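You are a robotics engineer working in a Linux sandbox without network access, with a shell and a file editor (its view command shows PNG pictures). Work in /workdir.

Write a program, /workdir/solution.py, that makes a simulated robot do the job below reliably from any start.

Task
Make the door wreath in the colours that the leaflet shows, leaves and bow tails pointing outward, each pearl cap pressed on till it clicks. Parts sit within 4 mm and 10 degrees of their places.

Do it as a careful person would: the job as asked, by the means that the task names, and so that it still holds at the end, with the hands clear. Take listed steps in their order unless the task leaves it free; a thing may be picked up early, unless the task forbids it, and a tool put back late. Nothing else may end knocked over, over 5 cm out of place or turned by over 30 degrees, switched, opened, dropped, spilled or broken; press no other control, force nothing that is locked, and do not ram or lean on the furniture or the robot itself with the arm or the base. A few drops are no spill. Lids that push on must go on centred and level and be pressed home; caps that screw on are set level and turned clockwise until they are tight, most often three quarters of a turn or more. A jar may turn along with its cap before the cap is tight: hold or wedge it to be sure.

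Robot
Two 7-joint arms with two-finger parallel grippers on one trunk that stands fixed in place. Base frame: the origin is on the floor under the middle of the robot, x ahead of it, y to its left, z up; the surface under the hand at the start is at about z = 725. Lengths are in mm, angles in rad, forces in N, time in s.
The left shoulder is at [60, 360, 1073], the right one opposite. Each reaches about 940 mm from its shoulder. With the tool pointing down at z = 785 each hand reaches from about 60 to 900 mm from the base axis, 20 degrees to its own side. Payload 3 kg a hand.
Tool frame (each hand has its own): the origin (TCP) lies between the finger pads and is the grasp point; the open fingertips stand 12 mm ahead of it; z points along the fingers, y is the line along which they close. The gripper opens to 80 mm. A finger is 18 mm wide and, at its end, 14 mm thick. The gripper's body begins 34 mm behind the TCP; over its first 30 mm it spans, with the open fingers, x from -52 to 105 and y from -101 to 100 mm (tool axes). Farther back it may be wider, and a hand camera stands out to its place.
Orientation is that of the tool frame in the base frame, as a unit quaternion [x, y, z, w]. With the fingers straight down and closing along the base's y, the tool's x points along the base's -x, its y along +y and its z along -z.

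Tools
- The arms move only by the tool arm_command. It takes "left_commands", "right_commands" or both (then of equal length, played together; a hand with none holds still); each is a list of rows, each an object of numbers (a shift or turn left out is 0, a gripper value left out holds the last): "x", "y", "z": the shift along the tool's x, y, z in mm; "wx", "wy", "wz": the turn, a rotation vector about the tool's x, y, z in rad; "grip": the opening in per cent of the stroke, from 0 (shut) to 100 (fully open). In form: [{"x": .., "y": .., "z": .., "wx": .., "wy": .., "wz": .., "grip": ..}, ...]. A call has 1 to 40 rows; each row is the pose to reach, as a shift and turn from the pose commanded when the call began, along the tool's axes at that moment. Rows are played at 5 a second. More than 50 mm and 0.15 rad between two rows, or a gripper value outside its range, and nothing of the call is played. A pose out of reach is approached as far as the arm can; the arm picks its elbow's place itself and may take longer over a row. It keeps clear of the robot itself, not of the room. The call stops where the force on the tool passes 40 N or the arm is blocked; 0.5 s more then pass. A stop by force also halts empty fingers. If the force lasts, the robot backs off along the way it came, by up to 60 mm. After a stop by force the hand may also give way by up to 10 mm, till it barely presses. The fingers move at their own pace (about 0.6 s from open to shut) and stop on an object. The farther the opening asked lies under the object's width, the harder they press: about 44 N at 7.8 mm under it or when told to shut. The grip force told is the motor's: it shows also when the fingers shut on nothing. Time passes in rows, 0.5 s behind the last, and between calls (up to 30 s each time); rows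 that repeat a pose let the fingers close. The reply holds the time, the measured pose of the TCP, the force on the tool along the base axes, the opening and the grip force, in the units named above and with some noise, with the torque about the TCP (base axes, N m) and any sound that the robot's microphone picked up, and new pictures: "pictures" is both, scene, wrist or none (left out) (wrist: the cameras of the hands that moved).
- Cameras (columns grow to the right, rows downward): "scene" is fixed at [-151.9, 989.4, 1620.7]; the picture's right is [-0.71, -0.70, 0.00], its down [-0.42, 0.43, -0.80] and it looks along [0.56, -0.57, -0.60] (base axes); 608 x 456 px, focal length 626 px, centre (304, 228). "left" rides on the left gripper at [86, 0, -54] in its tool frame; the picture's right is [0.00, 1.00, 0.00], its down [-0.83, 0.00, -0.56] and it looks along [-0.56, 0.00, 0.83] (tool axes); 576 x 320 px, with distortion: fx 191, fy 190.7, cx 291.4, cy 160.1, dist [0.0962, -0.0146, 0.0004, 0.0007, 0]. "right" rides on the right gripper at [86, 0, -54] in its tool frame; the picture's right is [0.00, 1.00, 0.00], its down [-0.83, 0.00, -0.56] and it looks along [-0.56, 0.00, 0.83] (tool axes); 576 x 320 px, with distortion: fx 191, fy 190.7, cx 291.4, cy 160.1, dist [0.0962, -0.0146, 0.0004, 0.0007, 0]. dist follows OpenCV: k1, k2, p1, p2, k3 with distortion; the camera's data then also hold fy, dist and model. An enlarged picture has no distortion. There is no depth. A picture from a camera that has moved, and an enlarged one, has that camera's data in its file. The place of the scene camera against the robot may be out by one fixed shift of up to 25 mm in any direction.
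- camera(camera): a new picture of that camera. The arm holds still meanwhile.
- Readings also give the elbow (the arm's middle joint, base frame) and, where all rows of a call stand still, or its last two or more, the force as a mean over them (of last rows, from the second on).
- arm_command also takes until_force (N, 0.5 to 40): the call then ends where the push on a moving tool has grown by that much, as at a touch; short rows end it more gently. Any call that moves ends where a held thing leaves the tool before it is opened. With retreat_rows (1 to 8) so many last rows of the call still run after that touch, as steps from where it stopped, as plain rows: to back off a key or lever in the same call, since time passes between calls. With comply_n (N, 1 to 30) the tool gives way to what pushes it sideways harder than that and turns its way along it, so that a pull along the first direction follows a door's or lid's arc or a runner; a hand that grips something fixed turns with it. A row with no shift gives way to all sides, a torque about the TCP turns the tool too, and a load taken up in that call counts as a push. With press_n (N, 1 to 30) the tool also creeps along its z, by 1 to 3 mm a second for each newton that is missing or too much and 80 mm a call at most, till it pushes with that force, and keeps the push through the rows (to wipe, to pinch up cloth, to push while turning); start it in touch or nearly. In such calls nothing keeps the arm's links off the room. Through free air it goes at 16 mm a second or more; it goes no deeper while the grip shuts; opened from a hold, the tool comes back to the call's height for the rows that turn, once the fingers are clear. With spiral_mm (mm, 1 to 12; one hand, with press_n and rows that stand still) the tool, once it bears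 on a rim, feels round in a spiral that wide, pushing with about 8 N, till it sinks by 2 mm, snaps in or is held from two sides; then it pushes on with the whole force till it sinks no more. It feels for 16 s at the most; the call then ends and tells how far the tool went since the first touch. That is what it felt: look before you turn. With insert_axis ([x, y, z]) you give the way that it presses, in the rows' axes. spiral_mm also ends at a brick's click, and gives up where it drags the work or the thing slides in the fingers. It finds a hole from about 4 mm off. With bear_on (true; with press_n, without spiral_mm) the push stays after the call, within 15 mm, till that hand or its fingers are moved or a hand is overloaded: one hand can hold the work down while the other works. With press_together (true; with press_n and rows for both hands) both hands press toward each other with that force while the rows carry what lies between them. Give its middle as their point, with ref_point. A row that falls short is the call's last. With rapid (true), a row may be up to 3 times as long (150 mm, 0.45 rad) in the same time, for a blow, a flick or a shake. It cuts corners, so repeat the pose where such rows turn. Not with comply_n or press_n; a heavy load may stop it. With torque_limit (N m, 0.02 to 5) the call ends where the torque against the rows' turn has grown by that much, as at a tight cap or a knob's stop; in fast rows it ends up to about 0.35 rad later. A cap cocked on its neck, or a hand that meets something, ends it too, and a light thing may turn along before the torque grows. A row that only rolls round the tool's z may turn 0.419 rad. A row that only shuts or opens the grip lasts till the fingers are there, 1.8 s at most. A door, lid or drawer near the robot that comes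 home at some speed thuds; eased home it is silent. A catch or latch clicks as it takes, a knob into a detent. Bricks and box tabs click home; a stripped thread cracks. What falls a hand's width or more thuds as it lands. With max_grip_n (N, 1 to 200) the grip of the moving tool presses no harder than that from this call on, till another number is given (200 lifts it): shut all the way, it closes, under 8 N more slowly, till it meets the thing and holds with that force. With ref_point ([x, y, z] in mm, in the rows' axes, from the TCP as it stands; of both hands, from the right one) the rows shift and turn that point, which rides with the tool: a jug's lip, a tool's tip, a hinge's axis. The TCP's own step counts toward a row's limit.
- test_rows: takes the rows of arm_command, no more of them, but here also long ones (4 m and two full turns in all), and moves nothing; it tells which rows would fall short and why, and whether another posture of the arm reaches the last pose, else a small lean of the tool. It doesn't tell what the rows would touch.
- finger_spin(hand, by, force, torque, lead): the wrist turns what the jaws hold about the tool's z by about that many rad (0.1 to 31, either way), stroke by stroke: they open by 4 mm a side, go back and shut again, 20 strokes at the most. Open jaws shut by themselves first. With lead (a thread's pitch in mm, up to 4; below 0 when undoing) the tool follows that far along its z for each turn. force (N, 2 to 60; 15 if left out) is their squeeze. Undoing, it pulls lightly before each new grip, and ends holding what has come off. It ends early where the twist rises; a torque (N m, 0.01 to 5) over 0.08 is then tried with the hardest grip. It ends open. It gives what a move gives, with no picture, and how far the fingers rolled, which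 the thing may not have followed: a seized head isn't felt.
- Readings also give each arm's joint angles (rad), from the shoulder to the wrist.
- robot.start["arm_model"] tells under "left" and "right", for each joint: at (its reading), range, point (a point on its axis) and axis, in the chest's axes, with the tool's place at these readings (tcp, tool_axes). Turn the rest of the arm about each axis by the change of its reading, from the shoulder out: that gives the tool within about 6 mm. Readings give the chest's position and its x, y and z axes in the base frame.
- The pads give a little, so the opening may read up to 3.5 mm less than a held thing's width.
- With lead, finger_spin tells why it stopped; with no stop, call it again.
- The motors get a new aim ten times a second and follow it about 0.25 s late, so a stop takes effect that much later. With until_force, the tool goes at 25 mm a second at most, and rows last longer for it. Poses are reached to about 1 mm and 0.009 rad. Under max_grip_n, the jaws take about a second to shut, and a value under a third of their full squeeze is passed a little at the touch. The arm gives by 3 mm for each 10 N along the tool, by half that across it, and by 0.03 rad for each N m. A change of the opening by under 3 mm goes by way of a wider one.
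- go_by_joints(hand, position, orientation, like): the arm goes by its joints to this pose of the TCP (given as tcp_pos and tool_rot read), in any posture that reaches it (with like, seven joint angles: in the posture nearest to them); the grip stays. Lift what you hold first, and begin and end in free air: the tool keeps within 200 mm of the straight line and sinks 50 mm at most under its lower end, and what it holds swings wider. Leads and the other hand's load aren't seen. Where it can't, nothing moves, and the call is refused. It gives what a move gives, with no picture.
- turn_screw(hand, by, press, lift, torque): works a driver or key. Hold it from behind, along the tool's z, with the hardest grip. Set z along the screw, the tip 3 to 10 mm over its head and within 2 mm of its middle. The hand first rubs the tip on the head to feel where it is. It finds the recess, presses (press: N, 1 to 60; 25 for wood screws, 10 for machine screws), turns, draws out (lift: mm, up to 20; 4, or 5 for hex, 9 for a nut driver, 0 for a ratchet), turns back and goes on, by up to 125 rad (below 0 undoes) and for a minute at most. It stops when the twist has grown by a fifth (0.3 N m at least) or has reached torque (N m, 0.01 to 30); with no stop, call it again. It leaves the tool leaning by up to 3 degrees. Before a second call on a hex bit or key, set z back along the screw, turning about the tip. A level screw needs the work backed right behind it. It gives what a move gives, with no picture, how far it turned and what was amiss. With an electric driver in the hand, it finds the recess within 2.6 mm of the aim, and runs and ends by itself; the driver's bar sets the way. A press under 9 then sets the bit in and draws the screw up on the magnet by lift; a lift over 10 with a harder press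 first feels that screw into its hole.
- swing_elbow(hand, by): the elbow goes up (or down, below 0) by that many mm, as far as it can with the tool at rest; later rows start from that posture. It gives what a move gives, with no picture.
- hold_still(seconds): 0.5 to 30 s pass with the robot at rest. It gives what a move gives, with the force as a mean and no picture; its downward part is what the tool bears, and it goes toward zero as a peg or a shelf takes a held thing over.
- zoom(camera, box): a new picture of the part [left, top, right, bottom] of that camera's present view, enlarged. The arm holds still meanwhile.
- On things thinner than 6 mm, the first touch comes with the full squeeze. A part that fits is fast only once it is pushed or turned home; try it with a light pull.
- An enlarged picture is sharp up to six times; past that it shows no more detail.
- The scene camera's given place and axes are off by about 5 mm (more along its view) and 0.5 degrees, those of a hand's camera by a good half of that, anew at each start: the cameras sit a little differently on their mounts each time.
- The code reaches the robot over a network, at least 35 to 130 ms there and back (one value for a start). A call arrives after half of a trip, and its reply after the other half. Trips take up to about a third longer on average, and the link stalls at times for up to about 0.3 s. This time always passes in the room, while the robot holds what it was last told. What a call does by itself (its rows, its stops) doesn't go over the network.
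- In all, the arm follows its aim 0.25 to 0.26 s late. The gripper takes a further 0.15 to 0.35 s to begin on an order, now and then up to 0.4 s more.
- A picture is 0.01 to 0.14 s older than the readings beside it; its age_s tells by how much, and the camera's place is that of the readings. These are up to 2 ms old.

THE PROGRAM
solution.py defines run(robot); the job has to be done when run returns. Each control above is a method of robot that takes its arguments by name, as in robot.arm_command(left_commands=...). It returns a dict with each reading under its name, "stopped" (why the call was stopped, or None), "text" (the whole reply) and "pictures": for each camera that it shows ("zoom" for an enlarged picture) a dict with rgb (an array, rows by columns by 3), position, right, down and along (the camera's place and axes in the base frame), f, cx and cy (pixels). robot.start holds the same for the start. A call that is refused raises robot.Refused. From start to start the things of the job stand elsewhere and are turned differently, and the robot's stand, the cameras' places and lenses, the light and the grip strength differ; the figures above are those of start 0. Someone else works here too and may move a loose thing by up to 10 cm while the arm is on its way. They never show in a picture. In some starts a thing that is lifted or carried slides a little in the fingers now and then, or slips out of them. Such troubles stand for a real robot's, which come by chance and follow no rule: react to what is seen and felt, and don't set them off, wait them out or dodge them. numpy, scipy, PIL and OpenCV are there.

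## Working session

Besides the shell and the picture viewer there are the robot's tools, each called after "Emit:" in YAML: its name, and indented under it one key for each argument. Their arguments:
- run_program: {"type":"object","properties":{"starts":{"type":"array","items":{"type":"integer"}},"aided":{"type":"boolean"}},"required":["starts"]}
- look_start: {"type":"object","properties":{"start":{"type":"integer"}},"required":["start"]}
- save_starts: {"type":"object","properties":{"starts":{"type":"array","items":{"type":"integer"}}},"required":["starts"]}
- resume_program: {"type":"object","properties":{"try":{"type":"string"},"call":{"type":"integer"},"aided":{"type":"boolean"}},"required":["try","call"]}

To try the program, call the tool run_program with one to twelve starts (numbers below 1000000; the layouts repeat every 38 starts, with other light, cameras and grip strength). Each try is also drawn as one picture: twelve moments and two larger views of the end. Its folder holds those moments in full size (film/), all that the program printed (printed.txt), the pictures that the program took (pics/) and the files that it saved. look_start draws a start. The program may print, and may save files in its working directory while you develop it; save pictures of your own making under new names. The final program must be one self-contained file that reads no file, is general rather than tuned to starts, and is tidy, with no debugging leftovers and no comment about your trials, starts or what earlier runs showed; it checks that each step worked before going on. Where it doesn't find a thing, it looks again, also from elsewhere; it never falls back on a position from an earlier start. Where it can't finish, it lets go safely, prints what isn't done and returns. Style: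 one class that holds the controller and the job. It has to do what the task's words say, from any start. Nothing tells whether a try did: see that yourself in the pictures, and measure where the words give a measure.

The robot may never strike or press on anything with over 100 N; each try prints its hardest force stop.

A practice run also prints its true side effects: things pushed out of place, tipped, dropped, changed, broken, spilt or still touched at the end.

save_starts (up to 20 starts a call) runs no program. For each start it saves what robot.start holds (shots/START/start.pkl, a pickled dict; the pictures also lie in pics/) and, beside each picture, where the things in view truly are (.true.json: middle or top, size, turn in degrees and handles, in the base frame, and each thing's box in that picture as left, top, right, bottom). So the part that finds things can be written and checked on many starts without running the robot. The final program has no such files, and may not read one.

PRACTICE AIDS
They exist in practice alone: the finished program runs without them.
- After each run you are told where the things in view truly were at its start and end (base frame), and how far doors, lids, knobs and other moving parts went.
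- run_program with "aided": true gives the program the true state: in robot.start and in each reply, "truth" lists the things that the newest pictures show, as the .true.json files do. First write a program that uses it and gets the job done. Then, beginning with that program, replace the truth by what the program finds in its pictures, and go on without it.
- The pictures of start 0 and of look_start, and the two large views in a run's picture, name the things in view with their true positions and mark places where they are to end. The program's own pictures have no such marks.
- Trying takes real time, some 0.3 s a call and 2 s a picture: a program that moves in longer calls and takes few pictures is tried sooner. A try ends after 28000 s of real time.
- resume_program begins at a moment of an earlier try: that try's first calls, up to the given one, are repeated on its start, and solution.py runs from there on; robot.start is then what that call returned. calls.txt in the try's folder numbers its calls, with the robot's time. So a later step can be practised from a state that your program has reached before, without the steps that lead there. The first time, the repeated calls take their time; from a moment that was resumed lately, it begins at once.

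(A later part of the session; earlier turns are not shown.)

Emit:
run_program:
  starts: [22,25,13,30,19,23,3,8,10,14,33,37]
  aided: true

```text
start 22: the program ran to its end; ended at 130 s after 118 calls; force stops 0; side effects: none; picture: runs/013_start22/film.png
truly, at the start (base frame, mm): wreath ring middle [643.0, 66.0, 741.0], turned 89.0 degrees; pink blossom middle [356.0, 341.0, 733.0], turned -165.0 degrees; leaf sprig middle [786.0, -445.0, 733.0], turned -176.0 degrees; yellow blossom middle [636.0, 345.0, 741.0], turned -90.0 degrees; leaf sprig middle [407.0, -214.0, 733.0], turned -29.0 degrees; purple blossom middle [553.0, 241.0, 741.0], turned 28.0 degrees; leaf sprig middle [630.0, -482.0, 733.0], turned 93.0 degrees; purple blossom middle [658.0, 532.0, 733.0], turned 93.0 degrees; leaf sprig middle [633.0, -116.0, 734.0], turned 110.0 degrees; yellow blossom middle [719.0, 285.0, 741.0], turned 94.0 degrees; leaf sprig middle [570.0, -286.0, 746.0], turned 69.0 degrees; pink blossom middle [786.0, 415.0, 738.0], turned -173.0 degrees; leaf sprig middle [564.0, -384.0, 741.0], turned 124.0 degrees; ribbon bow middle [730.0, -268.0, 748.0], turned 167.0 degrees; pearl cap middle [443.0, 275.0, 734.0], turned -13.0 degrees; pearl cap middle [419.0, 184.0, 734.0], turned -155.0 degrees
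truly, at the end (base frame, mm): wreath ring middle [643.0, 66.0, 741.0], turned 89.0 degrees; pink blossom middle [356.0, 341.0, 733.0], turned -165.0 degrees; leaf sprig middle [786.0, -445.0, 733.0], turned -176.0 degrees; yellow blossom middle [636.0, 345.0, 741.0], turned -90.0 degrees; leaf sprig middle [407.0, -214.0, 733.0], turned -29.0 degrees; purple blossom middle [553.0, 241.0, 741.0], turned 28.0 degrees; leaf sprig middle [630.0, -482.0, 733.0], turned 93.0 degrees; purple blossom middle [658.0, 532.0, 733.0], turned 93.0 degrees; leaf sprig middle [633.0, -116.0, 734.0], turned 110.0 degrees; yellow blossom middle [719.0, 285.0, 741.0], turned 94.0 degrees; leaf sprig middle [570.0, -286.0, 746.0], turned 69.0 degrees; pink blossom middle [786.0, 415.0, 738.0], turned -173.0 degrees; leaf sprig middle [564.0, -384.0, 741.0], turned 124.0 degrees; ribbon bow middle [730.0, -268.0, 748.0], turned 167.0 degrees; pearl cap middle [419.0, 184.0, 734.0], turned -155.0 degrees; pearl cap middle [558.0, 469.0, 742.0], turned 7.0 degrees
getting ready: no clear way for the right arm
getting ready: no clear way for the right arm
getting ready: no clear way for the right arm
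getting ready: no clear way for the right arm
Not done: the whole wreath

start 25: the program ran to its end; ended at 135 s after 118 calls; force stops 0; side effects: none; picture: runs/013_start25/film.png
truly, at the start (base frame, mm): wreath ring middle [662.0, 48.0, 741.0], turned 98.0 degrees; pink blossom middle [601.0, 552.0, 733.0], turned -29.0 degrees; leaf sprig middle [622.0, -245.0, 741.0], turned 111.0 degrees; yellow blossom middle [456.0, 559.0, 733.0], turned 166.0 degrees; leaf sprig middle [561.0, -138.0, 736.0], turned 38.0 degrees; purple blossom middle [586.0, 305.0, 741.0], turned 136.0 degrees; leaf sprig middle [367.0, -65.0, 733.0], turned 73.0 degrees; purple blossom middle [851.0, 501.0, 733.0], turned -142.0 degrees; leaf sprig middle [474.0, -156.0, 733.0], turned -73.0 degrees; yellow blossom middle [707.0, 390.0, 741.0], turned 48.0 degrees; leaf sprig middle [652.0, -421.0, 738.0], turned 129.0 degrees; pink blossom middle [439.0, 76.0, 733.0], turned 108.0 degrees; leaf sprig middle [795.0, -356.0, 736.0], turned -112.0 degrees; ribbon bow middle [796.0, -252.0, 740.0], turned -72.0 degrees; pearl cap middle [400.0, 189.0, 734.0], turned -101.0 degrees; pearl cap middle [604.0, 457.0, 742.0], turned -60.0 degrees
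truly, at the end (base frame, mm): wreath ring middle [662.0, 48.0, 741.0], turned 98.0 degrees; pink blossom middle [601.0, 552.0, 733.0], turned -29.0 degrees; leaf sprig middle [622.0, -245.0, 741.0], turned 111.0 degrees; yellow blossom middle [456.0, 559.0, 733.0], turned 166.0 degrees; leaf sprig middle [561.0, -138.0, 736.0], turned 38.0 degrees; purple blossom middle [586.0, 305.0, 741.0], turned 136.0 degrees; leaf sprig middle [367.0, -65.0, 733.0], turned 73.0 degrees; purple blossom middle [851.0, 501.0, 733.0], turned -142.0 degrees; leaf sprig middle [474.0, -156.0, 733.0], turned -73.0 degrees; yellow blossom middle [707.0, 390.0, 741.0], turned 48.0 degrees; leaf sprig middle [652.0, -421.0, 738.0], turned 129.0 degrees; pink blossom middle [439.0, 76.0, 733.0], turned 108.0 degrees; leaf sprig middle [795.0, -356.0, 736.0], turned -112.0 degrees; ribbon bow middle [796.0, -252.0, 740.0], turned -72.0 degrees; pearl cap middle [400.0, 189.0, 734.0], turned -101.0 degrees; pearl cap middle [604.0, 457.0, 742.0], turned -60.0 degrees
getting ready: no clear way for the right arm
getting ready: no clear way for the right arm
getting ready: no clear way for the right arm
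getting ready: no clear way for the right arm
Not done: the whole wreath

start 13: the program ran to its end; ended at 130 s after 118 calls; force stops 0; side effects: none; picture: runs/013_start13/film.png
truly, at the start (base frame, mm): wreath ring middle [658.0, 31.0, 741.0], turned -90.0 degrees; pink blossom middle [778.0, 373.0, 741.0], turned -165.0 degrees; leaf sprig middle [444.0, -95.0, 733.0], turned 33.0 degrees; yellow blossom middle [691.0, 351.0, 741.0], turned 7.0 degrees; leaf sprig middle [767.0, -439.0, 740.0], turned 32.0 degrees; purple blossom middle [693.0, 251.0, 741.0], turned -178.0 degrees; leaf sprig middle [632.0, -259.0, 748.0], turned -90.0 degrees; purple blossom middle [368.0, 416.0, 733.0], turned -64.0 degrees; leaf sprig middle [620.0, -132.0, 740.0], turned 150.0 degrees; yellow blossom middle [460.0, 473.0, 733.0], turned -109.0 degrees; leaf sprig middle [647.0, -373.0, 741.0], turned 128.0 degrees; pink blossom middle [395.0, 123.0, 733.0], turned -74.0 degrees; leaf sprig middle [818.0, -291.0, 740.0], turned 84.0 degrees; ribbon bow middle [576.0, -268.0, 748.0], turned -77.0 degrees; pearl cap middle [364.0, 211.0, 734.0], turned 52.0 degrees; pearl cap middle [676.0, 439.0, 742.0], turned 73.0 degrees
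truly, at the end (base frame, mm): wreath ring middle [658.0, 31.0, 741.0], turned -90.0 degrees; pink blossom middle [778.0, 373.0, 741.0], turned -165.0 degrees; leaf sprig middle [444.0, -95.0, 733.0], turned 33.0 degrees; yellow blossom middle [691.0, 351.0, 741.0], turned 7.0 degrees; leaf sprig middle [767.0, -439.0, 740.0], turned 32.0 degrees; purple blossom middle [693.0, 251.0, 741.0], turned -178.0 degrees; leaf sprig middle [632.0, -259.0, 748.0], turned -90.0 degrees; purple blossom middle [368.0, 416.0, 733.0], turned -64.0 degrees; leaf sprig middle [620.0, -132.0, 740.0], turned 150.0 degrees; yellow blossom middle [460.0, 473.0, 733.0], turned -109.0 degrees; leaf sprig middle [647.0, -373.0, 741.0], turned 128.0 degrees; pink blossom middle [395.0, 123.0, 733.0], turned -74.0 degrees; leaf sprig middle [818.0, -291.0, 740.0], turned 84.0 degrees; ribbon bow middle [576.0, -268.0, 748.0], turned -77.0 degrees; pearl cap middle [364.0, 211.0, 734.0], turned 52.0 degrees; pearl cap middle [676.0, 439.0, 742.0], turned 73.0 degrees
getting ready: no clear way for the right arm
getting ready: no clear way for the right arm
getting ready: no clear way for the right arm
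getting ready: no clear way for the right arm
Not done: the whole wreath

start 30: the program ran to its end; ended at 137 s after 118 calls; force stops 0; side effects: none; picture: runs/013_start30/film.png
truly, at the start (base frame, mm): wreath ring middle [465.0, 99.0, 741.0], turned -84.0 degrees; pink blossom middle [790.0, 636.0, 733.0], turned 60.0 degrees; leaf sprig middle [890.0, -124.0, 733.0], turned 163.0 degrees; yellow blossom middle [421.0, 365.0, 733.0], turned -19.0 degrees; leaf sprig middle [788.0, -160.0, 736.0], turned 46.0 degrees; purple blossom middle [653.0, 392.0, 741.0], turned -146.0 degrees; leaf sprig middle [642.0, -394.0, 733.0], turned 129.0 degrees; purple blossom middle [691.0, 210.0, 733.0], turned 14.0 degrees; leaf sprig middle [715.0, 45.0, 733.0], turned -67.0 degrees; yellow blossom middle [852.0, 468.0, 733.0], turned 93.0 degrees; leaf sprig middle [549.0, -154.0, 741.0], turned 161.0 degrees; pink blossom middle [453.0, 494.0, 733.0], turned 145.0 degrees; leaf sprig middle [509.0, -256.0, 736.0], turned 37.0 degrees; ribbon bow middle [683.0, -262.0, 748.0], turned -133.0 degrees; pearl cap middle [734.0, 560.0, 742.0], turned -77.0 degrees; pearl cap middle [569.0, 625.0, 734.0], turned -121.0 degrees
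truly, at the end (base frame, mm): wreath ring middle [465.0, 99.0, 741.0], turned -84.0 degrees; pink blossom middle [790.0, 636.0, 733.0], turned 60.0 degrees; leaf sprig middle [890.0, -124.0, 733.0], turned 163.0 degrees; yellow blossom middle [421.0, 365.0, 733.0], turned -19.0 degrees; leaf sprig middle [788.0, -160.0, 736.0], turned 46.0 degrees; purple blossom middle [653.0, 392.0, 741.0], turned -146.0 degrees; leaf sprig middle [642.0, -394.0, 733.0], turned 129.0 degrees; purple blossom middle [691.0, 210.0, 733.0], turned 14.0 degrees; leaf sprig middle [715.0, 45.0, 733.0], turned -67.0 degrees; yellow blossom middle [852.0, 468.0, 733.0], turned 93.0 degrees; leaf sprig middle [549.0, -154.0, 741.0], turned 161.0 degrees; pink blossom middle [453.0, 494.0, 733.0], turned 145.0 degrees; leaf sprig middle [509.0, -256.0, 736.0], turned 37.0 degrees; ribbon bow middle [683.0, -262.0, 748.0], turned -133.0 degrees; pearl cap middle [734.0, 560.0, 742.0], turned -77.0 degrees; pearl cap middle [569.0, 625.0, 734.0], turned -121.0 degrees
getting ready: no clear way for the right arm
getting ready: no clear way for the right arm
getting ready: no clear way for the right arm
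getting ready: no clear way for the right arm
Not done: the whole wreath

start 19: the program ran to its end; ended at 1277 s after 713 calls; force stops 0; side effects: none; picture: runs/013_start19/film.png
truly, at the start (base frame, mm): wreath ring middle [715.0, 86.0, 741.0], turned -91.0 degrees; pink blossom middle [847.0, 271.0, 735.0], turned 74.0 degrees; leaf sprig middle [701.0, -380.0, 740.0], turned -152.0 degrees; yellow blossom middle [610.0, 590.0, 733.0], turned 83.0 degrees; leaf sprig middle [745.0, -212.0, 741.0], turned -69.0 degrees; purple blossom middle [502.0, 100.0, 733.0], turned 144.0 degrees; leaf sprig middle [839.0, -298.0, 738.0], turned -126.0 degrees; purple blossom middle [741.0, 531.0, 740.0], turned -45.0 degrees; leaf sprig middle [512.0, -19.0, 733.0], turned 52.0 degrees; yellow blossom middle [916.0, 389.0, 733.0], turned 130.0 degrees; leaf sprig middle [635.0, -360.0, 741.0], turned -170.0 degrees; pink blossom middle [464.0, 333.0, 733.0], turned -54.0 degrees; leaf sprig middle [784.0, -80.0, 733.0], turned -97.0 degrees; ribbon bow middle [613.0, -268.0, 748.0], turned 82.0 degrees; pearl cap middle [782.0, 234.0, 734.0], turned -175.0 degrees; pearl cap middle [635.0, 517.0, 742.0], turned -93.0 degrees
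truly, at the end (base frame, mm): wreath ring middle [725.0, 94.0, 741.0], turned -93.0 degrees; pink blossom middle [645.0, 21.0, 747.0], turned 50.0 degrees; leaf sprig middle [790.0, 184.0, 752.0], turned -41.0 degrees; yellow blossom middle [729.0, -2.0, 747.0], turned 40.0 degrees; leaf sprig middle [602.0, 49.0, 752.0], turned 113.0 degrees; purple blossom middle [803.0, 134.0, 747.0], turned 142.0 degrees; leaf sprig middle [781.0, 0.0, 752.0], turned -144.0 degrees; purple blossom middle [799.0, 48.0, 747.0], turned -88.0 degrees; leaf sprig middle [607.0, 152.0, 752.0], turned 61.0 degrees; yellow blossom middle [739.0, 191.0, 747.0], turned 134.0 degrees; leaf sprig middle [691.0, 212.0, 752.0], turned 10.0 degrees; pink blossom middle [653.0, 176.0, 747.0], turned -56.0 degrees; leaf sprig middle [679.0, -18.0, 752.0], turned 164.0 degrees; ribbon bow middle [595.0, 101.0, 754.0], turned -93.0 degrees; pearl cap middle [738.0, 192.0, 759.0], turned 15.0 degrees; pearl cap middle [803.0, 134.0, 759.0], turned -157.0 degrees
pink blossom: the ring isn't where it was
The wreath is done.

start 23: the program ran to its end; ended at 128 s after 118 calls; force stops 0; side effects: none; picture: runs/013_start23/film.png
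truly, at the start (base frame, mm): wreath ring middle [543.0, 34.0, 741.0], turned -77.0 degrees; pink blossom middle [882.0, 297.0, 733.0], turned -133.0 degrees; leaf sprig middle [571.0, -446.0, 733.0], turned 87.0 degrees; yellow blossom middle [818.0, 475.0, 741.0], turned 100.0 degrees; leaf sprig middle [661.0, -343.0, 741.0], turned 135.0 degrees; purple blossom middle [704.0, 280.0, 741.0], turned -8.0 degrees; leaf sprig middle [862.0, -273.0, 737.0], turned 176.0 degrees; purple blossom middle [706.0, 579.0, 733.0], turned -70.0 degrees; leaf sprig middle [584.0, -197.0, 740.0], turned 110.0 degrees; yellow blossom middle [553.0, 358.0, 737.0], turned 50.0 degrees; leaf sprig middle [764.0, 17.0, 733.0], turned 162.0 degrees; pink blossom middle [848.0, 7.0, 733.0], turned -89.0 degrees; leaf sprig middle [727.0, -521.0, 733.0], turned 117.0 degrees; ribbon bow middle [542.0, -282.0, 735.0], turned -104.0 degrees; pearl cap middle [536.0, 530.0, 734.0], turned -20.0 degrees; pearl cap middle [707.0, 422.0, 742.0], turned 55.0 degrees
truly, at the end (base frame, mm): wreath ring middle [543.0, 34.0, 741.0], turned -77.0 degrees; pink blossom middle [882.0, 297.0, 733.0], turned -133.0 degrees; leaf sprig middle [571.0, -446.0, 733.0], turned 87.0 degrees; yellow blossom middle [818.0, 475.0, 741.0], turned 100.0 degrees; leaf sprig middle [661.0, -343.0, 741.0], turned 135.0 degrees; purple blossom middle [704.0, 280.0, 741.0], turned -8.0 degrees; leaf sprig middle [862.0, -273.0, 737.0], turned 176.0 degrees; purple blossom middle [706.0, 579.0, 733.0], turned -70.0 degrees; leaf sprig middle [584.0, -197.0, 740.0], turned 110.0 degrees; yellow blossom middle [553.0, 358.0, 737.0], turned 50.0 degrees; leaf sprig middle [764.0, 17.0, 733.0], turned 162.0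 degrees; pink blossom middle [848.0, 7.0, 733.0], turned -89.0 degrees; leaf sprig middle [727.0, -521.0, 733.0], turned 117.0 degrees; ribbon bow middle [542.0, -282.0, 735.0], turned -104.0 degrees; pearl cap middle [536.0, 530.0, 734.0], turned -20.0 degrees; pearl cap middle [707.0, 422.0, 742.0], turned 55.0 degrees
getting ready: no clear way for the right arm
getting ready: no clear way for the right arm
getting ready: no clear way for the right arm
getting ready: no clear way for the right arm
Not done: the whole wreath

start 3: the program ran to its end; ended at 1440 s after 854 calls; force stops 1, the hardest at 40 N; side effects: none; picture: runs/013_start3/film.png
truly, at the start (base frame, mm): wreath ring middle [683.0, 84.0, 741.0], turned 179.0 degrees; pink blossom middle [636.0, 396.0, 741.0], turned 30.0 degrees; leaf sprig middle [505.0, -280.0, 733.0], turned 174.0 degrees; yellow blossom middle [783.0, 288.0, 739.0], turned 43.0 degrees; leaf sprig middle [848.0, -158.0, 733.0], turned 0.0 degrees; purple blossom middle [393.0, 265.0, 733.0], turned 42.0 degrees; leaf sprig middle [858.0, -359.0, 733.0], turned 139.0 degrees; purple blossom middle [366.0, 511.0, 733.0], turned 177.0 degrees; leaf sprig middle [434.0, 25.0, 733.0], turned -65.0 degrees; yellow blossom middle [663.0, 606.0, 733.0], turned 100.0 degrees; leaf sprig middle [359.0, -114.0, 733.0], turned 124.0 degrees; pink blossom middle [613.0, 269.0, 741.0], turned 6.0 degrees; leaf sprig middle [640.0, -193.0, 748.0], turned 15.0 degrees; ribbon bow middle [494.0, -106.0, 740.0], turned -88.0 degrees; pearl cap middle [460.0, 267.0, 734.0], turned 60.0 degrees; pearl cap middle [692.0, 542.0, 734.0], turned -142.0 degrees
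truly, at the end (base frame, mm): wreath ring middle [660.0, 78.0, 741.0], turned 176.0 degrees; pink blossom middle [743.0, 150.0, 747.0], turned -25.0 degrees; leaf sprig middle [548.0, 125.0, 752.0], turned 74.0 degrees; yellow blossom middle [563.0, 76.0, 747.0], turned 10.0 degrees; leaf sprig middle [564.0, 24.0, 752.0], turned 125.0 degrees; purple blossom middle [613.0, 5.0, 747.0], turned 0.0 degrees; leaf sprig middle [616.0, 201.0, 752.0], turned 22.0 degrees; purple blossom middle [699.0, -1.0, 747.0], turned 172.0 degrees; leaf sprig middle [719.0, 195.0, 752.0], turned -29.0 degrees; yellow blossom middle [757.0, 63.0, 747.0], turned 104.0 degrees; leaf sprig middle [749.0, 12.0, 752.0], turned -132.0 degrees; pink blossom middle [587.0, 159.0, 747.0], turned 17.0 degrees; leaf sprig middle [778.0, 111.0, 752.0], turned -81.0 degrees; ribbon bow middle [669.0, 208.0, 754.0], turned 176.0 degrees; pearl cap middle [612.0, 5.0, 759.0], turned 61.0 degrees; pearl cap middle [757.0, 64.0, 759.0], turned -171.0 degrees
ssom: no clear way for the left arm
white pearl: the left camera can't get a view of [322. 309. 737.]
white pearl: the left camera can't get a view of [322. 309. 737.]
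white pearl: the left camera can't get a view of [322. 309. 737.]
white pearl: the left camera can't get a view of [322. 309. 737.]
white pearl: the left camera can't get a view of [322. 309. 737.]
white pearl: the left camera can't get a view of [322. 309. 737.]
white pearl: the left camera can't get a view of [322. 309. 737.]
white pearl: the left camera can't get a view of [322. 309. 737.]
white pearl: the left camera can't get a view of [322. 309. 737.]
white pearl: the left camera can't get a view of [322. 309. 737.]
white pearl: the left camera can't get a view of [322. 309. 737.]
white pearl: the left camera can't get a view of [322. 309. 737.]
white pearl: the left camera can't get a view of [322. 309. 737.]
white pearl: the left camera can't get a view of [322. 309. 737.]
white pearl: the left camera can't get a view of [322. 309. 737.]
white pearl: the left camera can't get a view of [322. 309. 737.]
white pearl: the left camera can't get a view of [322. 309. 737.]
white pearl: the left camera can't get a view of [322. 309. 737.]
white pearl: the left camera can't get a view of [322. 309. 737.]
white pearl: the left camera can't get a view of [322. 309. 737.]
white pearl: the left camera can't get a view of [322. 309. 737.]
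white pearl: the left camera can't get a view of [322. 309. 737.]
white pearl: the left camera can't get a view of [322. 309. 737.]
white pearl: the left camera can't get a view of [322. 309. 737.]
white pearl: the left camera can't get a view of [322. 309. 737.]
white pearl: the left camera can't get a view of [322. 309. 737.]
white pearl: the left camera can't get a view of [322. 309. 737.]
white pearl: the left camera can't get a view of [322. 309. 737.]
white pearl: the left camera can't get a view of [322. 309. 737.]
white pearl: the left camera can't get a view of [322. 309. 737.]
white pearl: the left camera can't get a view of [322. 309. 737.]
white pearl: the left camera can't get a view of [322. 309. 737.]
white pearl: the left camera can't get a view of [322. 309. 737.]
white pearl: the left camera can't get a view of [322. 309. 737.]
white pearl: the left camera can't get a view of [322. 309. 737.]
white pearl: the left camera can't get a view of [322. 309. 737.]
white pearl: the left camera can't get a view of [322. 309. 737.]
Not done: white pearl

start 8: the program ran to its end; ended at 134 s after 118 calls; force stops 0; side effects: none; picture: runs/013_start8/film.png
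truly, at the start (base frame, mm): wreath ring middle [642.0, 96.0, 741.0], turned -88.0 degrees; pink blossom middle [760.0, 598.0, 733.0], turned -132.0 degrees; leaf sprig middle [875.0, -309.0, 733.0], turned -138.0 degrees; yellow blossom middle [574.0, 615.0, 733.0], turned -153.0 degrees; leaf sprig middle [854.0, -400.0, 733.0], turned 113.0 degrees; purple blossom middle [806.0, 402.0, 741.0], turned 156.0 degrees; leaf sprig middle [857.0, -23.0, 733.0], turned -159.0 degrees; purple blossom middle [667.0, 431.0, 741.0], turned -112.0 degrees; leaf sprig middle [784.0, -408.0, 733.0], turned 14.0 degrees; yellow blossom middle [854.0, 321.0, 733.0], turned 1.0 degrees; leaf sprig middle [718.0, -112.0, 741.0], turned 97.0 degrees; pink blossom middle [445.0, 313.0, 733.0], turned -138.0 degrees; leaf sprig middle [623.0, -66.0, 733.0], turned -2.0 degrees; ribbon bow middle [559.0, -278.0, 748.0], turned -109.0 degrees; pearl cap middle [653.0, 332.0, 742.0], turned 155.0 degrees; pearl cap middle [843.0, 498.0, 734.0], turned 85.0 degrees
truly, at the end (base frame, mm): wreath ring middle [642.0, 96.0, 741.0], turned -88.0 degrees; pink blossom middle [760.0, 598.0, 733.0], turned -132.0 degrees; leaf sprig middle [875.0, -309.0, 733.0], turned -138.0 degrees; yellow blossom middle [574.0, 615.0, 733.0], turned -153.0 degrees; leaf sprig middle [854.0, -400.0, 733.0], turned 113.0 degrees; purple blossom middle [806.0, 402.0, 741.0], turned 156.0 degrees; leaf sprig middle [857.0, -23.0, 733.0], turned -159.0 degrees; purple blossom middle [667.0, 431.0, 741.0], turned -112.0 degrees; leaf sprig middle [784.0, -408.0, 733.0], turned 14.0 degrees; yellow blossom middle [854.0, 321.0, 733.0], turned 1.0 degrees; leaf sprig middle [718.0, -112.0, 741.0], turned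 97.0 degrees; pink blossom middle [445.0, 313.0, 733.0], turned -138.0 degrees; leaf sprig middle [623.0, -66.0, 733.0], turned -2.0 degrees; ribbon bow middle [559.0, -278.0, 748.0], turned -109.0 degrees; pearl cap middle [653.0, 332.0, 742.0], turned 155.0 degrees; pearl cap middle [843.0, 498.0, 734.0], turned 85.0 degrees
getting ready: no clear way for the right arm
getting ready: no clear way for the right arm
getting ready: no clear way for the right arm
getting ready: no clear way for the right arm
Not done: the whole wreath

start 10: the program ran to its end; ended at 129 s after 118 calls; force stops 0; side effects: none; picture: runs/013_start10/film.png
truly, at the start (base frame, mm): wreath ring middle [493.0, 138.0, 741.0], turned 103.0 degrees; pink blossom middle [619.0, 671.0, 733.0], turned -57.0 degrees; leaf sprig middle [768.0, -73.0, 739.0], turned -99.0 degrees; yellow blossom middle [512.0, 651.0, 733.0], turned 27.0 degrees; leaf sprig middle [819.0, -144.0, 733.0], turned 131.0 degrees; purple blossom middle [765.0, 408.0, 741.0], turned 101.0 degrees; leaf sprig middle [434.0, -78.0, 733.0], turned -177.0 degrees; purple blossom middle [642.0, 415.0, 741.0], turned 117.0 degrees; leaf sprig middle [574.0, -90.0, 741.0], turned 57.0 degrees; yellow blossom middle [797.0, 208.0, 733.0], turned 89.0 degrees; leaf sprig middle [338.0, -90.0, 733.0], turned 49.0 degrees; pink blossom middle [409.0, 477.0, 733.0], turned -134.0 degrees; leaf sprig middle [761.0, 64.0, 733.0], turned 2.0 degrees; ribbon bow middle [909.0, -194.0, 740.0], turned 163.0 degrees; pearl cap middle [400.0, 410.0, 734.0], turned 162.0 degrees; pearl cap middle [615.0, 328.0, 742.0], turned 138.0 degrees
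truly, at the end (base frame, mm): wreath ring middle [493.0, 138.0, 741.0], turned 103.0 degrees; pink blossom middle [619.0, 671.0, 733.0], turned -57.0 degrees; leaf sprig middle [768.0, -73.0, 739.0], turned -99.0 degrees; yellow blossom middle [512.0, 651.0, 733.0], turned 27.0 degrees; leaf sprig middle [819.0, -144.0, 733.0], turned 131.0 degrees; purple blossom middle [765.0, 408.0, 741.0], turned 101.0 degrees; leaf sprig middle [434.0, -78.0, 733.0], turned -177.0 degrees; purple blossom middle [642.0, 415.0, 741.0], turned 117.0 degrees; leaf sprig middle [574.0, -90.0, 741.0], turned 57.0 degrees; yellow blossom middle [797.0, 208.0, 733.0], turned 89.0 degrees; leaf sprig middle [338.0, -90.0, 733.0], turned 49.0 degrees; pink blossom middle [409.0, 477.0, 733.0], turned -134.0 degrees; leaf sprig middle [761.0, 64.0, 733.0], turned 2.0 degrees; ribbon bow middle [909.0, -194.0, 740.0], turned 163.0 degrees; pearl cap middle [400.0, 410.0, 734.0], turned 162.0 degrees; pearl cap middle [615.0, 328.0, 742.0], turned 138.0 degrees
getting ready: no clear way for the right arm
getting ready: no clear way for the right arm
getting ready: no clear way for the right arm
getting ready: no clear way for the right arm
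Not done: the whole wreath

start 14: the program ran to its end; ended at 187 s after 134 calls; force stops 0; side effects: none; picture: runs/013_start14/film.png
truly, at the start (base frame, mm): wreath ring middle [537.0, 133.0, 741.0], turned 92.0 degrees; pink blossom middle [837.0, 412.0, 733.0], turned -132.0 degrees; leaf sprig middle [739.0, 99.0, 733.0], turned 178.0 degrees; yellow blossom middle [623.0, 658.0, 733.0], turned -11.0 degrees; leaf sprig middle [686.0, -176.0, 748.0], turned -143.0 degrees; purple blossom middle [747.0, 326.0, 741.0], turned 88.0 degrees; leaf sprig middle [706.0, -392.0, 733.0], turned -166.0 degrees; purple blossom middle [771.0, 589.0, 738.0], turned -13.0 degrees; leaf sprig middle [821.0, -250.0, 733.0], turned -9.0 degrees; yellow blossom middle [650.0, 493.0, 741.0], turned -146.0 degrees; leaf sprig middle [851.0, -169.0, 733.0], turned -141.0 degrees; pink blossom middle [803.0, 250.0, 733.0], turned -2.0 degrees; leaf sprig middle [727.0, -55.0, 739.0], turned -37.0 degrees; ribbon bow middle [568.0, -234.0, 748.0], turned 29.0 degrees; pearl cap middle [469.0, 288.0, 734.0], turned 76.0 degrees; pearl cap middle [400.0, 534.0, 734.0], turned -86.0 degrees
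truly, at the end (base frame, mm): wreath ring middle [537.0, 133.0, 741.0], turned 92.0 degrees; pink blossom middle [837.0, 412.0, 733.0], turned -132.0 degrees; leaf sprig middle [739.0, 99.0, 733.0], turned 178.0 degrees; yellow blossom middle [623.0, 658.0, 733.0], turned -11.0 degrees; leaf sprig middle [686.0, -176.0, 748.0], turned -143.0 degrees; purple blossom middle [747.0, 326.0, 741.0], turned 88.0 degrees; purple blossom middle [771.0, 589.0, 738.0], turned -13.0 degrees; leaf sprig middle [821.0, -250.0, 733.0], turned -9.0 degrees; yellow blossom middle [650.0, 493.0, 741.0], turned -146.0 degrees; leaf sprig middle [851.0, -169.0, 733.0], turned -141.0 degrees; pink blossom middle [803.0, 250.0, 733.0], turned -2.0 degrees; leaf sprig middle [727.0, -55.0, 739.0], turned -37.0 degrees; pearl cap middle [469.0, 288.0, 734.0], turned 76.0 degrees; pearl cap middle [400.0, 534.0, 734.0], turned -86.0 degrees; pearl cap middle [733.0, 223.0, 734.0], turned -102.0 degrees; pearl cap middle [441.0, 448.0, 734.0], turned -103.0 degrees
getting ready: no clear way for the right arm
getting ready: no clear way for the right arm
getting ready: no clear way for the right arm
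getting ready: no clear way for the right arm
clearing the hands: no clear way for the right arm
clearing the hands: no clear way for the right arm
Not done: the whole wreath

start 33: the program ran to its end; ended at 1873 s after 1159 calls; force stops 2, the hardest at 40 N; side effects: none; picture: runs/013_start33/film.png
truly, at the start (base frame, mm): wreath ring middle [658.0, 80.0, 741.0], turned -90.0 degrees; pink blossom middle [620.0, 596.0, 733.0], turned 18.0 degrees; leaf sprig middle [550.0, -152.0, 741.0], turned -46.0 degrees; yellow blossom middle [705.0, 329.0, 741.0], turned -141.0 degrees; leaf sprig middle [743.0, -126.0, 748.0], turned 97.0 degrees; purple blossom middle [790.0, 357.0, 737.0], turned -89.0 degrees; leaf sprig middle [669.0, -312.0, 741.0], turned 5.0 degrees; purple blossom middle [355.0, 491.0, 733.0], turned 111.0 degrees; leaf sprig middle [584.0, -379.0, 736.0], turned -144.0 degrees; yellow blossom middle [393.0, 349.0, 733.0], turned 99.0 degrees; leaf sprig middle [397.0, 78.0, 733.0], turned 95.0 degrees; pink blossom middle [934.0, 406.0, 733.0], turned 8.0 degrees; leaf sprig middle [847.0, -229.0, 733.0], turned -11.0 degrees; ribbon bow middle [803.0, -376.0, 740.0], turned 96.0 degrees; pearl cap middle [697.0, 444.0, 742.0], turned -24.0 degrees; pearl cap middle [437.0, 187.0, 734.0], turned 11.0 degrees
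truly, at the end (base frame, mm): wreath ring middle [659.0, 89.0, 741.0], turned -93.0 degrees; pink blossom middle [588.0, 171.0, 747.0], turned 7.0 degrees; leaf sprig middle [725.0, 178.0, 752.0], turned -42.0 degrees; yellow blossom middle [673.0, 186.0, 747.0], turned -165.0 degrees; leaf sprig middle [613.0, -24.0, 752.0], turned 164.0 degrees; purple blossom middle [737.0, 128.0, 747.0], turned -98.0 degrees; leaf sprig middle [536.0, 45.0, 752.0], turned 112.0 degrees; purple blossom middle [732.0, 41.0, 747.0], turned 91.0 degrees; leaf sprig middle [714.0, -7.0, 752.0], turned -145.0 degrees; yellow blossom middle [662.0, -8.0, 747.0], turned 100.0 degrees; leaf sprig middle [626.0, 207.0, 752.0], turned 9.0 degrees; pink blossom middle [579.0, 16.0, 747.0], turned 107.0 degrees; leaf sprig middle [542.0, 148.0, 752.0], turned 61.0 degrees; ribbon bow middle [529.0, 97.0, 754.0], turned -94.0 degrees; pearl cap middle [674.0, 186.0, 759.0], turned -28.0 degrees; pearl cap middle [662.0, -8.0, 759.0], turned -25.0 degrees
green leaf: it found no way there; nothing moved
green leaf: it slipped out of the fingers
green leaf: it doesn't seem to be home
pink blossom: none is in sight
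pink blossom: no clear way for the left arm
pink blossom: it slipped out of the fingers
pink blossom: it isn't where it was
pink blossom: it isn't where it was
pink blossom: it isn't where it was
pink blossom: the left arm was stopped: stopped (left hand): the held thing left the tool; the commanded pose is now the measured one
pink blossom: it isn't where it was
purple blossom: it found no way there; nothing moved
The wreath is done.

start 37: the program ran to its end; ended at 135 s after 118 calls; force stops 0; side effects: none; picture: runs/013_start37/film.png
truly, at the start (base frame, mm): wreath ring middle [467.0, 139.0, 741.0], turned 90.0 degrees; pink blossom middle [455.0, 596.0, 733.0], turned 119.0 degrees; leaf sprig middle [520.0, -275.0, 735.0], turned -20.0 degrees; yellow blossom middle [570.0, 457.0, 741.0], turned -2.0 degrees; leaf sprig middle [538.0, -224.0, 741.0], turned -114.0 degrees; purple blossom middle [642.0, 562.0, 741.0], turned 68.0 degrees; leaf sprig middle [596.0, -304.0, 741.0], turned -158.0 degrees; purple blossom middle [660.0, 461.0, 741.0], turned 48.0 degrees; leaf sprig middle [835.0, -161.0, 733.0], turned 47.0 degrees; yellow blossom middle [853.0, 440.0, 733.0], turned -27.0 degrees; leaf sprig middle [594.0, -45.0, 737.0], turned -169.0 degrees; pink blossom middle [595.0, 316.0, 741.0], turned -34.0 degrees; leaf sprig middle [726.0, -362.0, 733.0], turned -69.0 degrees; ribbon bow middle [771.0, -15.0, 740.0], turned 131.0 degrees; pearl cap middle [391.0, 387.0, 734.0], turned -140.0 degrees; pearl cap middle [420.0, 443.0, 734.0], turned 28.0 degrees
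truly, at the end (base frame, mm): wreath ring middle [467.0, 139.0, 741.0], turned 90.0 degrees; pink blossom middle [455.0, 596.0, 733.0], turned 119.0 degrees; leaf sprig middle [520.0, -275.0, 735.0], turned -20.0 degrees; yellow blossom middle [570.0, 457.0, 741.0], turned -2.0 degrees; leaf sprig middle [538.0, -224.0, 741.0], turned -114.0 degrees; purple blossom middle [642.0, 562.0, 741.0], turned 68.0 degrees; leaf sprig middle [596.0, -304.0, 741.0], turned -158.0 degrees; purple blossom middle [660.0, 461.0, 741.0], turned 48.0 degrees; leaf sprig middle [835.0, -161.0, 733.0], turned 47.0 degrees; yellow blossom middle [853.0, 440.0, 733.0], turned -27.0 degrees; leaf sprig middle [594.0, -45.0, 737.0], turned -169.0 degrees; pink blossom middle [595.0, 316.0, 741.0], turned -34.0 degrees; leaf sprig middle [726.0, -362.0, 733.0], turned -69.0 degrees; ribbon bow middle [771.0, -15.0, 740.0], turned 131.0 degrees; pearl cap middle [391.0, 387.0, 734.0], turned -140.0 degrees; pearl cap middle [420.0, 443.0, 734.0], turned 28.0 degrees
getting ready: no clear way for the right arm
getting ready: no clear way for the right arm
getting ready: no clear way for the right arm
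getting ready: no clear way for the right arm
Not done: the whole wreath
```

```bash
cd /workdir; head -20 runs/013_start22/trace.txt | cut -c1-220; echo; head -20 runs/013_start14/trace.txt | cut -c1-220;  sed -n 20,32p runs/013_start22/calls.txt | cut -c1-250; python dev/sm.py 013/19 013/3 013/33
```

```text
TROUBLE #29 getting ready: no clear way for the right arm ['get_ready', 'survey', 'travel']
-- #29 getting ready False clock 34 cpu 0
TROUBLE #58 getting ready: no clear way for the right arm ['get_ready', 'survey', 'travel']
-- #58 getting ready False clock 65 cpu 1
TROUBLE #87 getting ready: no clear way for the right arm ['get_ready', 'survey', 'travel']
-- #87 getting ready False clock 97 cpu 1
TROUBLE #116 getting ready: no clear way for the right arm ['get_ready', 'survey', 'travel']
-- #116 getting ready False clock 128 cpu 2
-- #118 clearing the hands True clock 130 cpu 2

STOCK #48 [546. 134. 725.] y-87 t0 leaflet [846. 126. 725.] y0 t0 wall [ 500. -510.  725.] y-90 t0 [6, 1, 6, 2, 2, 2] [0. 0. 0. 0. 0. 0.] [0. 0. 0. 0. 0. 0.]
TROUBLE #69 getting ready: no clear way for the right arm ['get_ready', 'calibrate_cameras', 'look', 'travel', 'park', 'travel']
-- #69 getting ready False clock 95 cpu 7
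TROUBLE #90 getting ready: no clear way for the right arm ['get_ready', 'calibrate_cameras', 'look', 'travel', 'park', 'travel']
-- #90 getting ready False clock 125 cpu 8
TROUBLE #111 getting ready: no clear way for the right arm ['get_ready', 'calibrate_cameras', 'look', 'travel', 'park', 'travel']
-- #111 getting ready False clock 155 cpu 9
TROUBLE #132 getting ready: no clear way for the right arm ['get_ready', 'calibrate_cameras', 'look', 'travel', 'park', 'travel']
-- #132 getting ready False clock 185 cpu 10
TROUBLE #133 clearing the hands: no clear way for the right arm ['clear_hands', 'park', 'travel']
-- #133 clearing the hands False clock 186 cpu 10
TROUBLE #134 clearing the hands: no clear way for the right arm ['clear_hands', 'park', 'travel']
-- #134 clearing the hands False clock 187 cpu 10
20 23.2 s go_by_joints
21 24.2 s hold_still
22 24.3 s camera
23 26.1 s go_by_joints
24 27.1 s hold_still
25 27.2 s camera
26 29.2 s go_by_joints
27 30.2 s hold_still
28 30.3 s camera
29 33.5 s go_by_joints
30 34.3 s go_by_joints
31 35.9 s go_by_joints
32 36.9 s hold_still
013_start19 12 plain; #713 clearing the hands True clock 1277 cpu 83
gre #100 r3 INJ ip | gre #153 r1 ip | gre #180 r5 c3.3 t7/30 i | gre #204 r-3 ip R36:.87/3.4 | gre #232 r-5 c3.4 t9/30 INJ ip | pin #259 l2 ip R50:.13 !#281 the ring isn't where it was | pin SURVEY | yel #370 lRELAY c5.3 t22/22 | yel #415 l4 INJ ip | pur #442 l-6 INJ ip R83:.87/2.7 | whi #496 lRELAY c9.6 t13/40 | whi #619 l-6 ip* R128:.58 | red #673 r0 ip R142:.49
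013_start3 15 plain; #854 clearing the hands True clock 1440 cpu 103
gre #126 rRELAY c20.9 t45/35 | gre #146 rRELAY c14.5 t30/53 | gre #193 rRELAY c4.6 t23/22 | gre #212 r5 INJ ip R31:.20 !#234 the ring isn't where it was | gre SURVEY #295 l-5 ip | gre #349 r5 ip R54:.87/5.5 ip R56:.27 !#381 the ring isn't where it was | gre SURVEY | gre #454 r1 c4.7 t12/10 i | yel #531 l4 ip | pur #614 l-6 !#615 no clear way for the left arm | whi #667 r-6 ip* R121:.58/5.1 | whi !#745 the left camera can't get a view of | whi #753 l-4 ip* R142:.56/3.0 | whi !#774 the left camera can't get a view of | whi !#774 the left camera can't get a view of | whi !#774 the left camera can't get a view of | whi !#774 the left camera can't get a view of | whi !#774 the left camera can't get a view of | whi !#774 the left camera can't get a view of | whi !#774 the left camera can't get a view of | whi !#774 the left camera can't get a view of | whi !#774 the left camera can't get a view of | whi !#774 the left camera can't get a view of | whi !#774 the left camera can't get a view of | whi !#774 the left camera can't get a view of | whi !#774 the left camera can't get a view of | whi !#774 the left camera can't get a view of | whi !#774 the left camera can't get a view of | whi !#774 the left camera can't get a view of | whi !#774 the left camera can't get a view of | whi !#774 the left camera can't get a view of | red #781 l0 i R149:.47 | che C153:.04 | gre | whi !#822 the left camera can't get a view of | whi !#822 the left camera can't get a view of | whi !#822 the left camera can't get a view of | whi !#822 the left camera can't get a view of | whi !#822 the left camera can't get a view of | whi !#822 the left camera can't get a view of | whi !#822 the left camera can't get a view of | whi !#822 the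 left camera can't get a view of | whi !#822 the left camera can't get a view of | whi !#837 the left camera can't get a view of | whi !#837 the left camera can't get a view of | whi !#837 the left camera can't get a view of | whi !#837 the left camera can't get a view of | whi !#837 the left camera can't get a view of | whi !#837 the left camera can't get a view of | whi !#837 the left camera can't get a view of | whi !#837 the left camera can't get a view of | whi !#837 the left camera can't get a view of
013_start33 12 plain; #1159 clearing the hands True clock 1873 cpu 138
gre #101 rRELAY c15.9 t21/45 !#103 it found no way there; nothing moved | gre #109 r-1 !#118 it slipped out of the fingers | gre SURVEY #171 r-1 H11:.10 H12:.24 H13:.09 H14:.75/3.0 H15:.00 H16:.00 H17:.36 ip C20:.11 !#191 it doesn't seem to be home | gre #250 r-1 ip | gre #277 r1 INJ ip | gre #330 rRELAY c18.7 t10/47 | gre #349 rRELAY c13.3 t10/58 | gre #369 rRELAY c15.6 t30/50 | pin #415 l-2 ip | pin !#437 none is in sight | pin SURVEY #490 lRELAY c6.6 t30/29 !#497 no clear way for the left arm | pin #510 lRELAY c10.7 t22/21 !#518 it slipped out of the fingers | pin SURVEY L87:.00 L88:.00 L89:.00 !#575 it isn't where it was | pin SURVEY L91:.00 L92:.00 L93:.00 !#632 it isn't where it was | pin SURVEY L95:.00 L96:.00 L97:.14 !#689 it isn't where it was | pin SURVEY !#737 the left arm was stopped: stopped (left hand): the held thing lef | pin L99:.00 L100:.00 L101:.00 !#747 it isn't where it was | pin SURVEY #800 l2 i | yel #825 l-4 ip | yel #852 r4 INJ ip | pur #908 l6 !#916 it found no way there; nothing moved | pur #927 l6 ip | whi #955 r2 ip* R146:.61/2.7 | whi #1041 l-4 ip* R167:.58/3.0 | red #1122 r0 i R188:.51
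```

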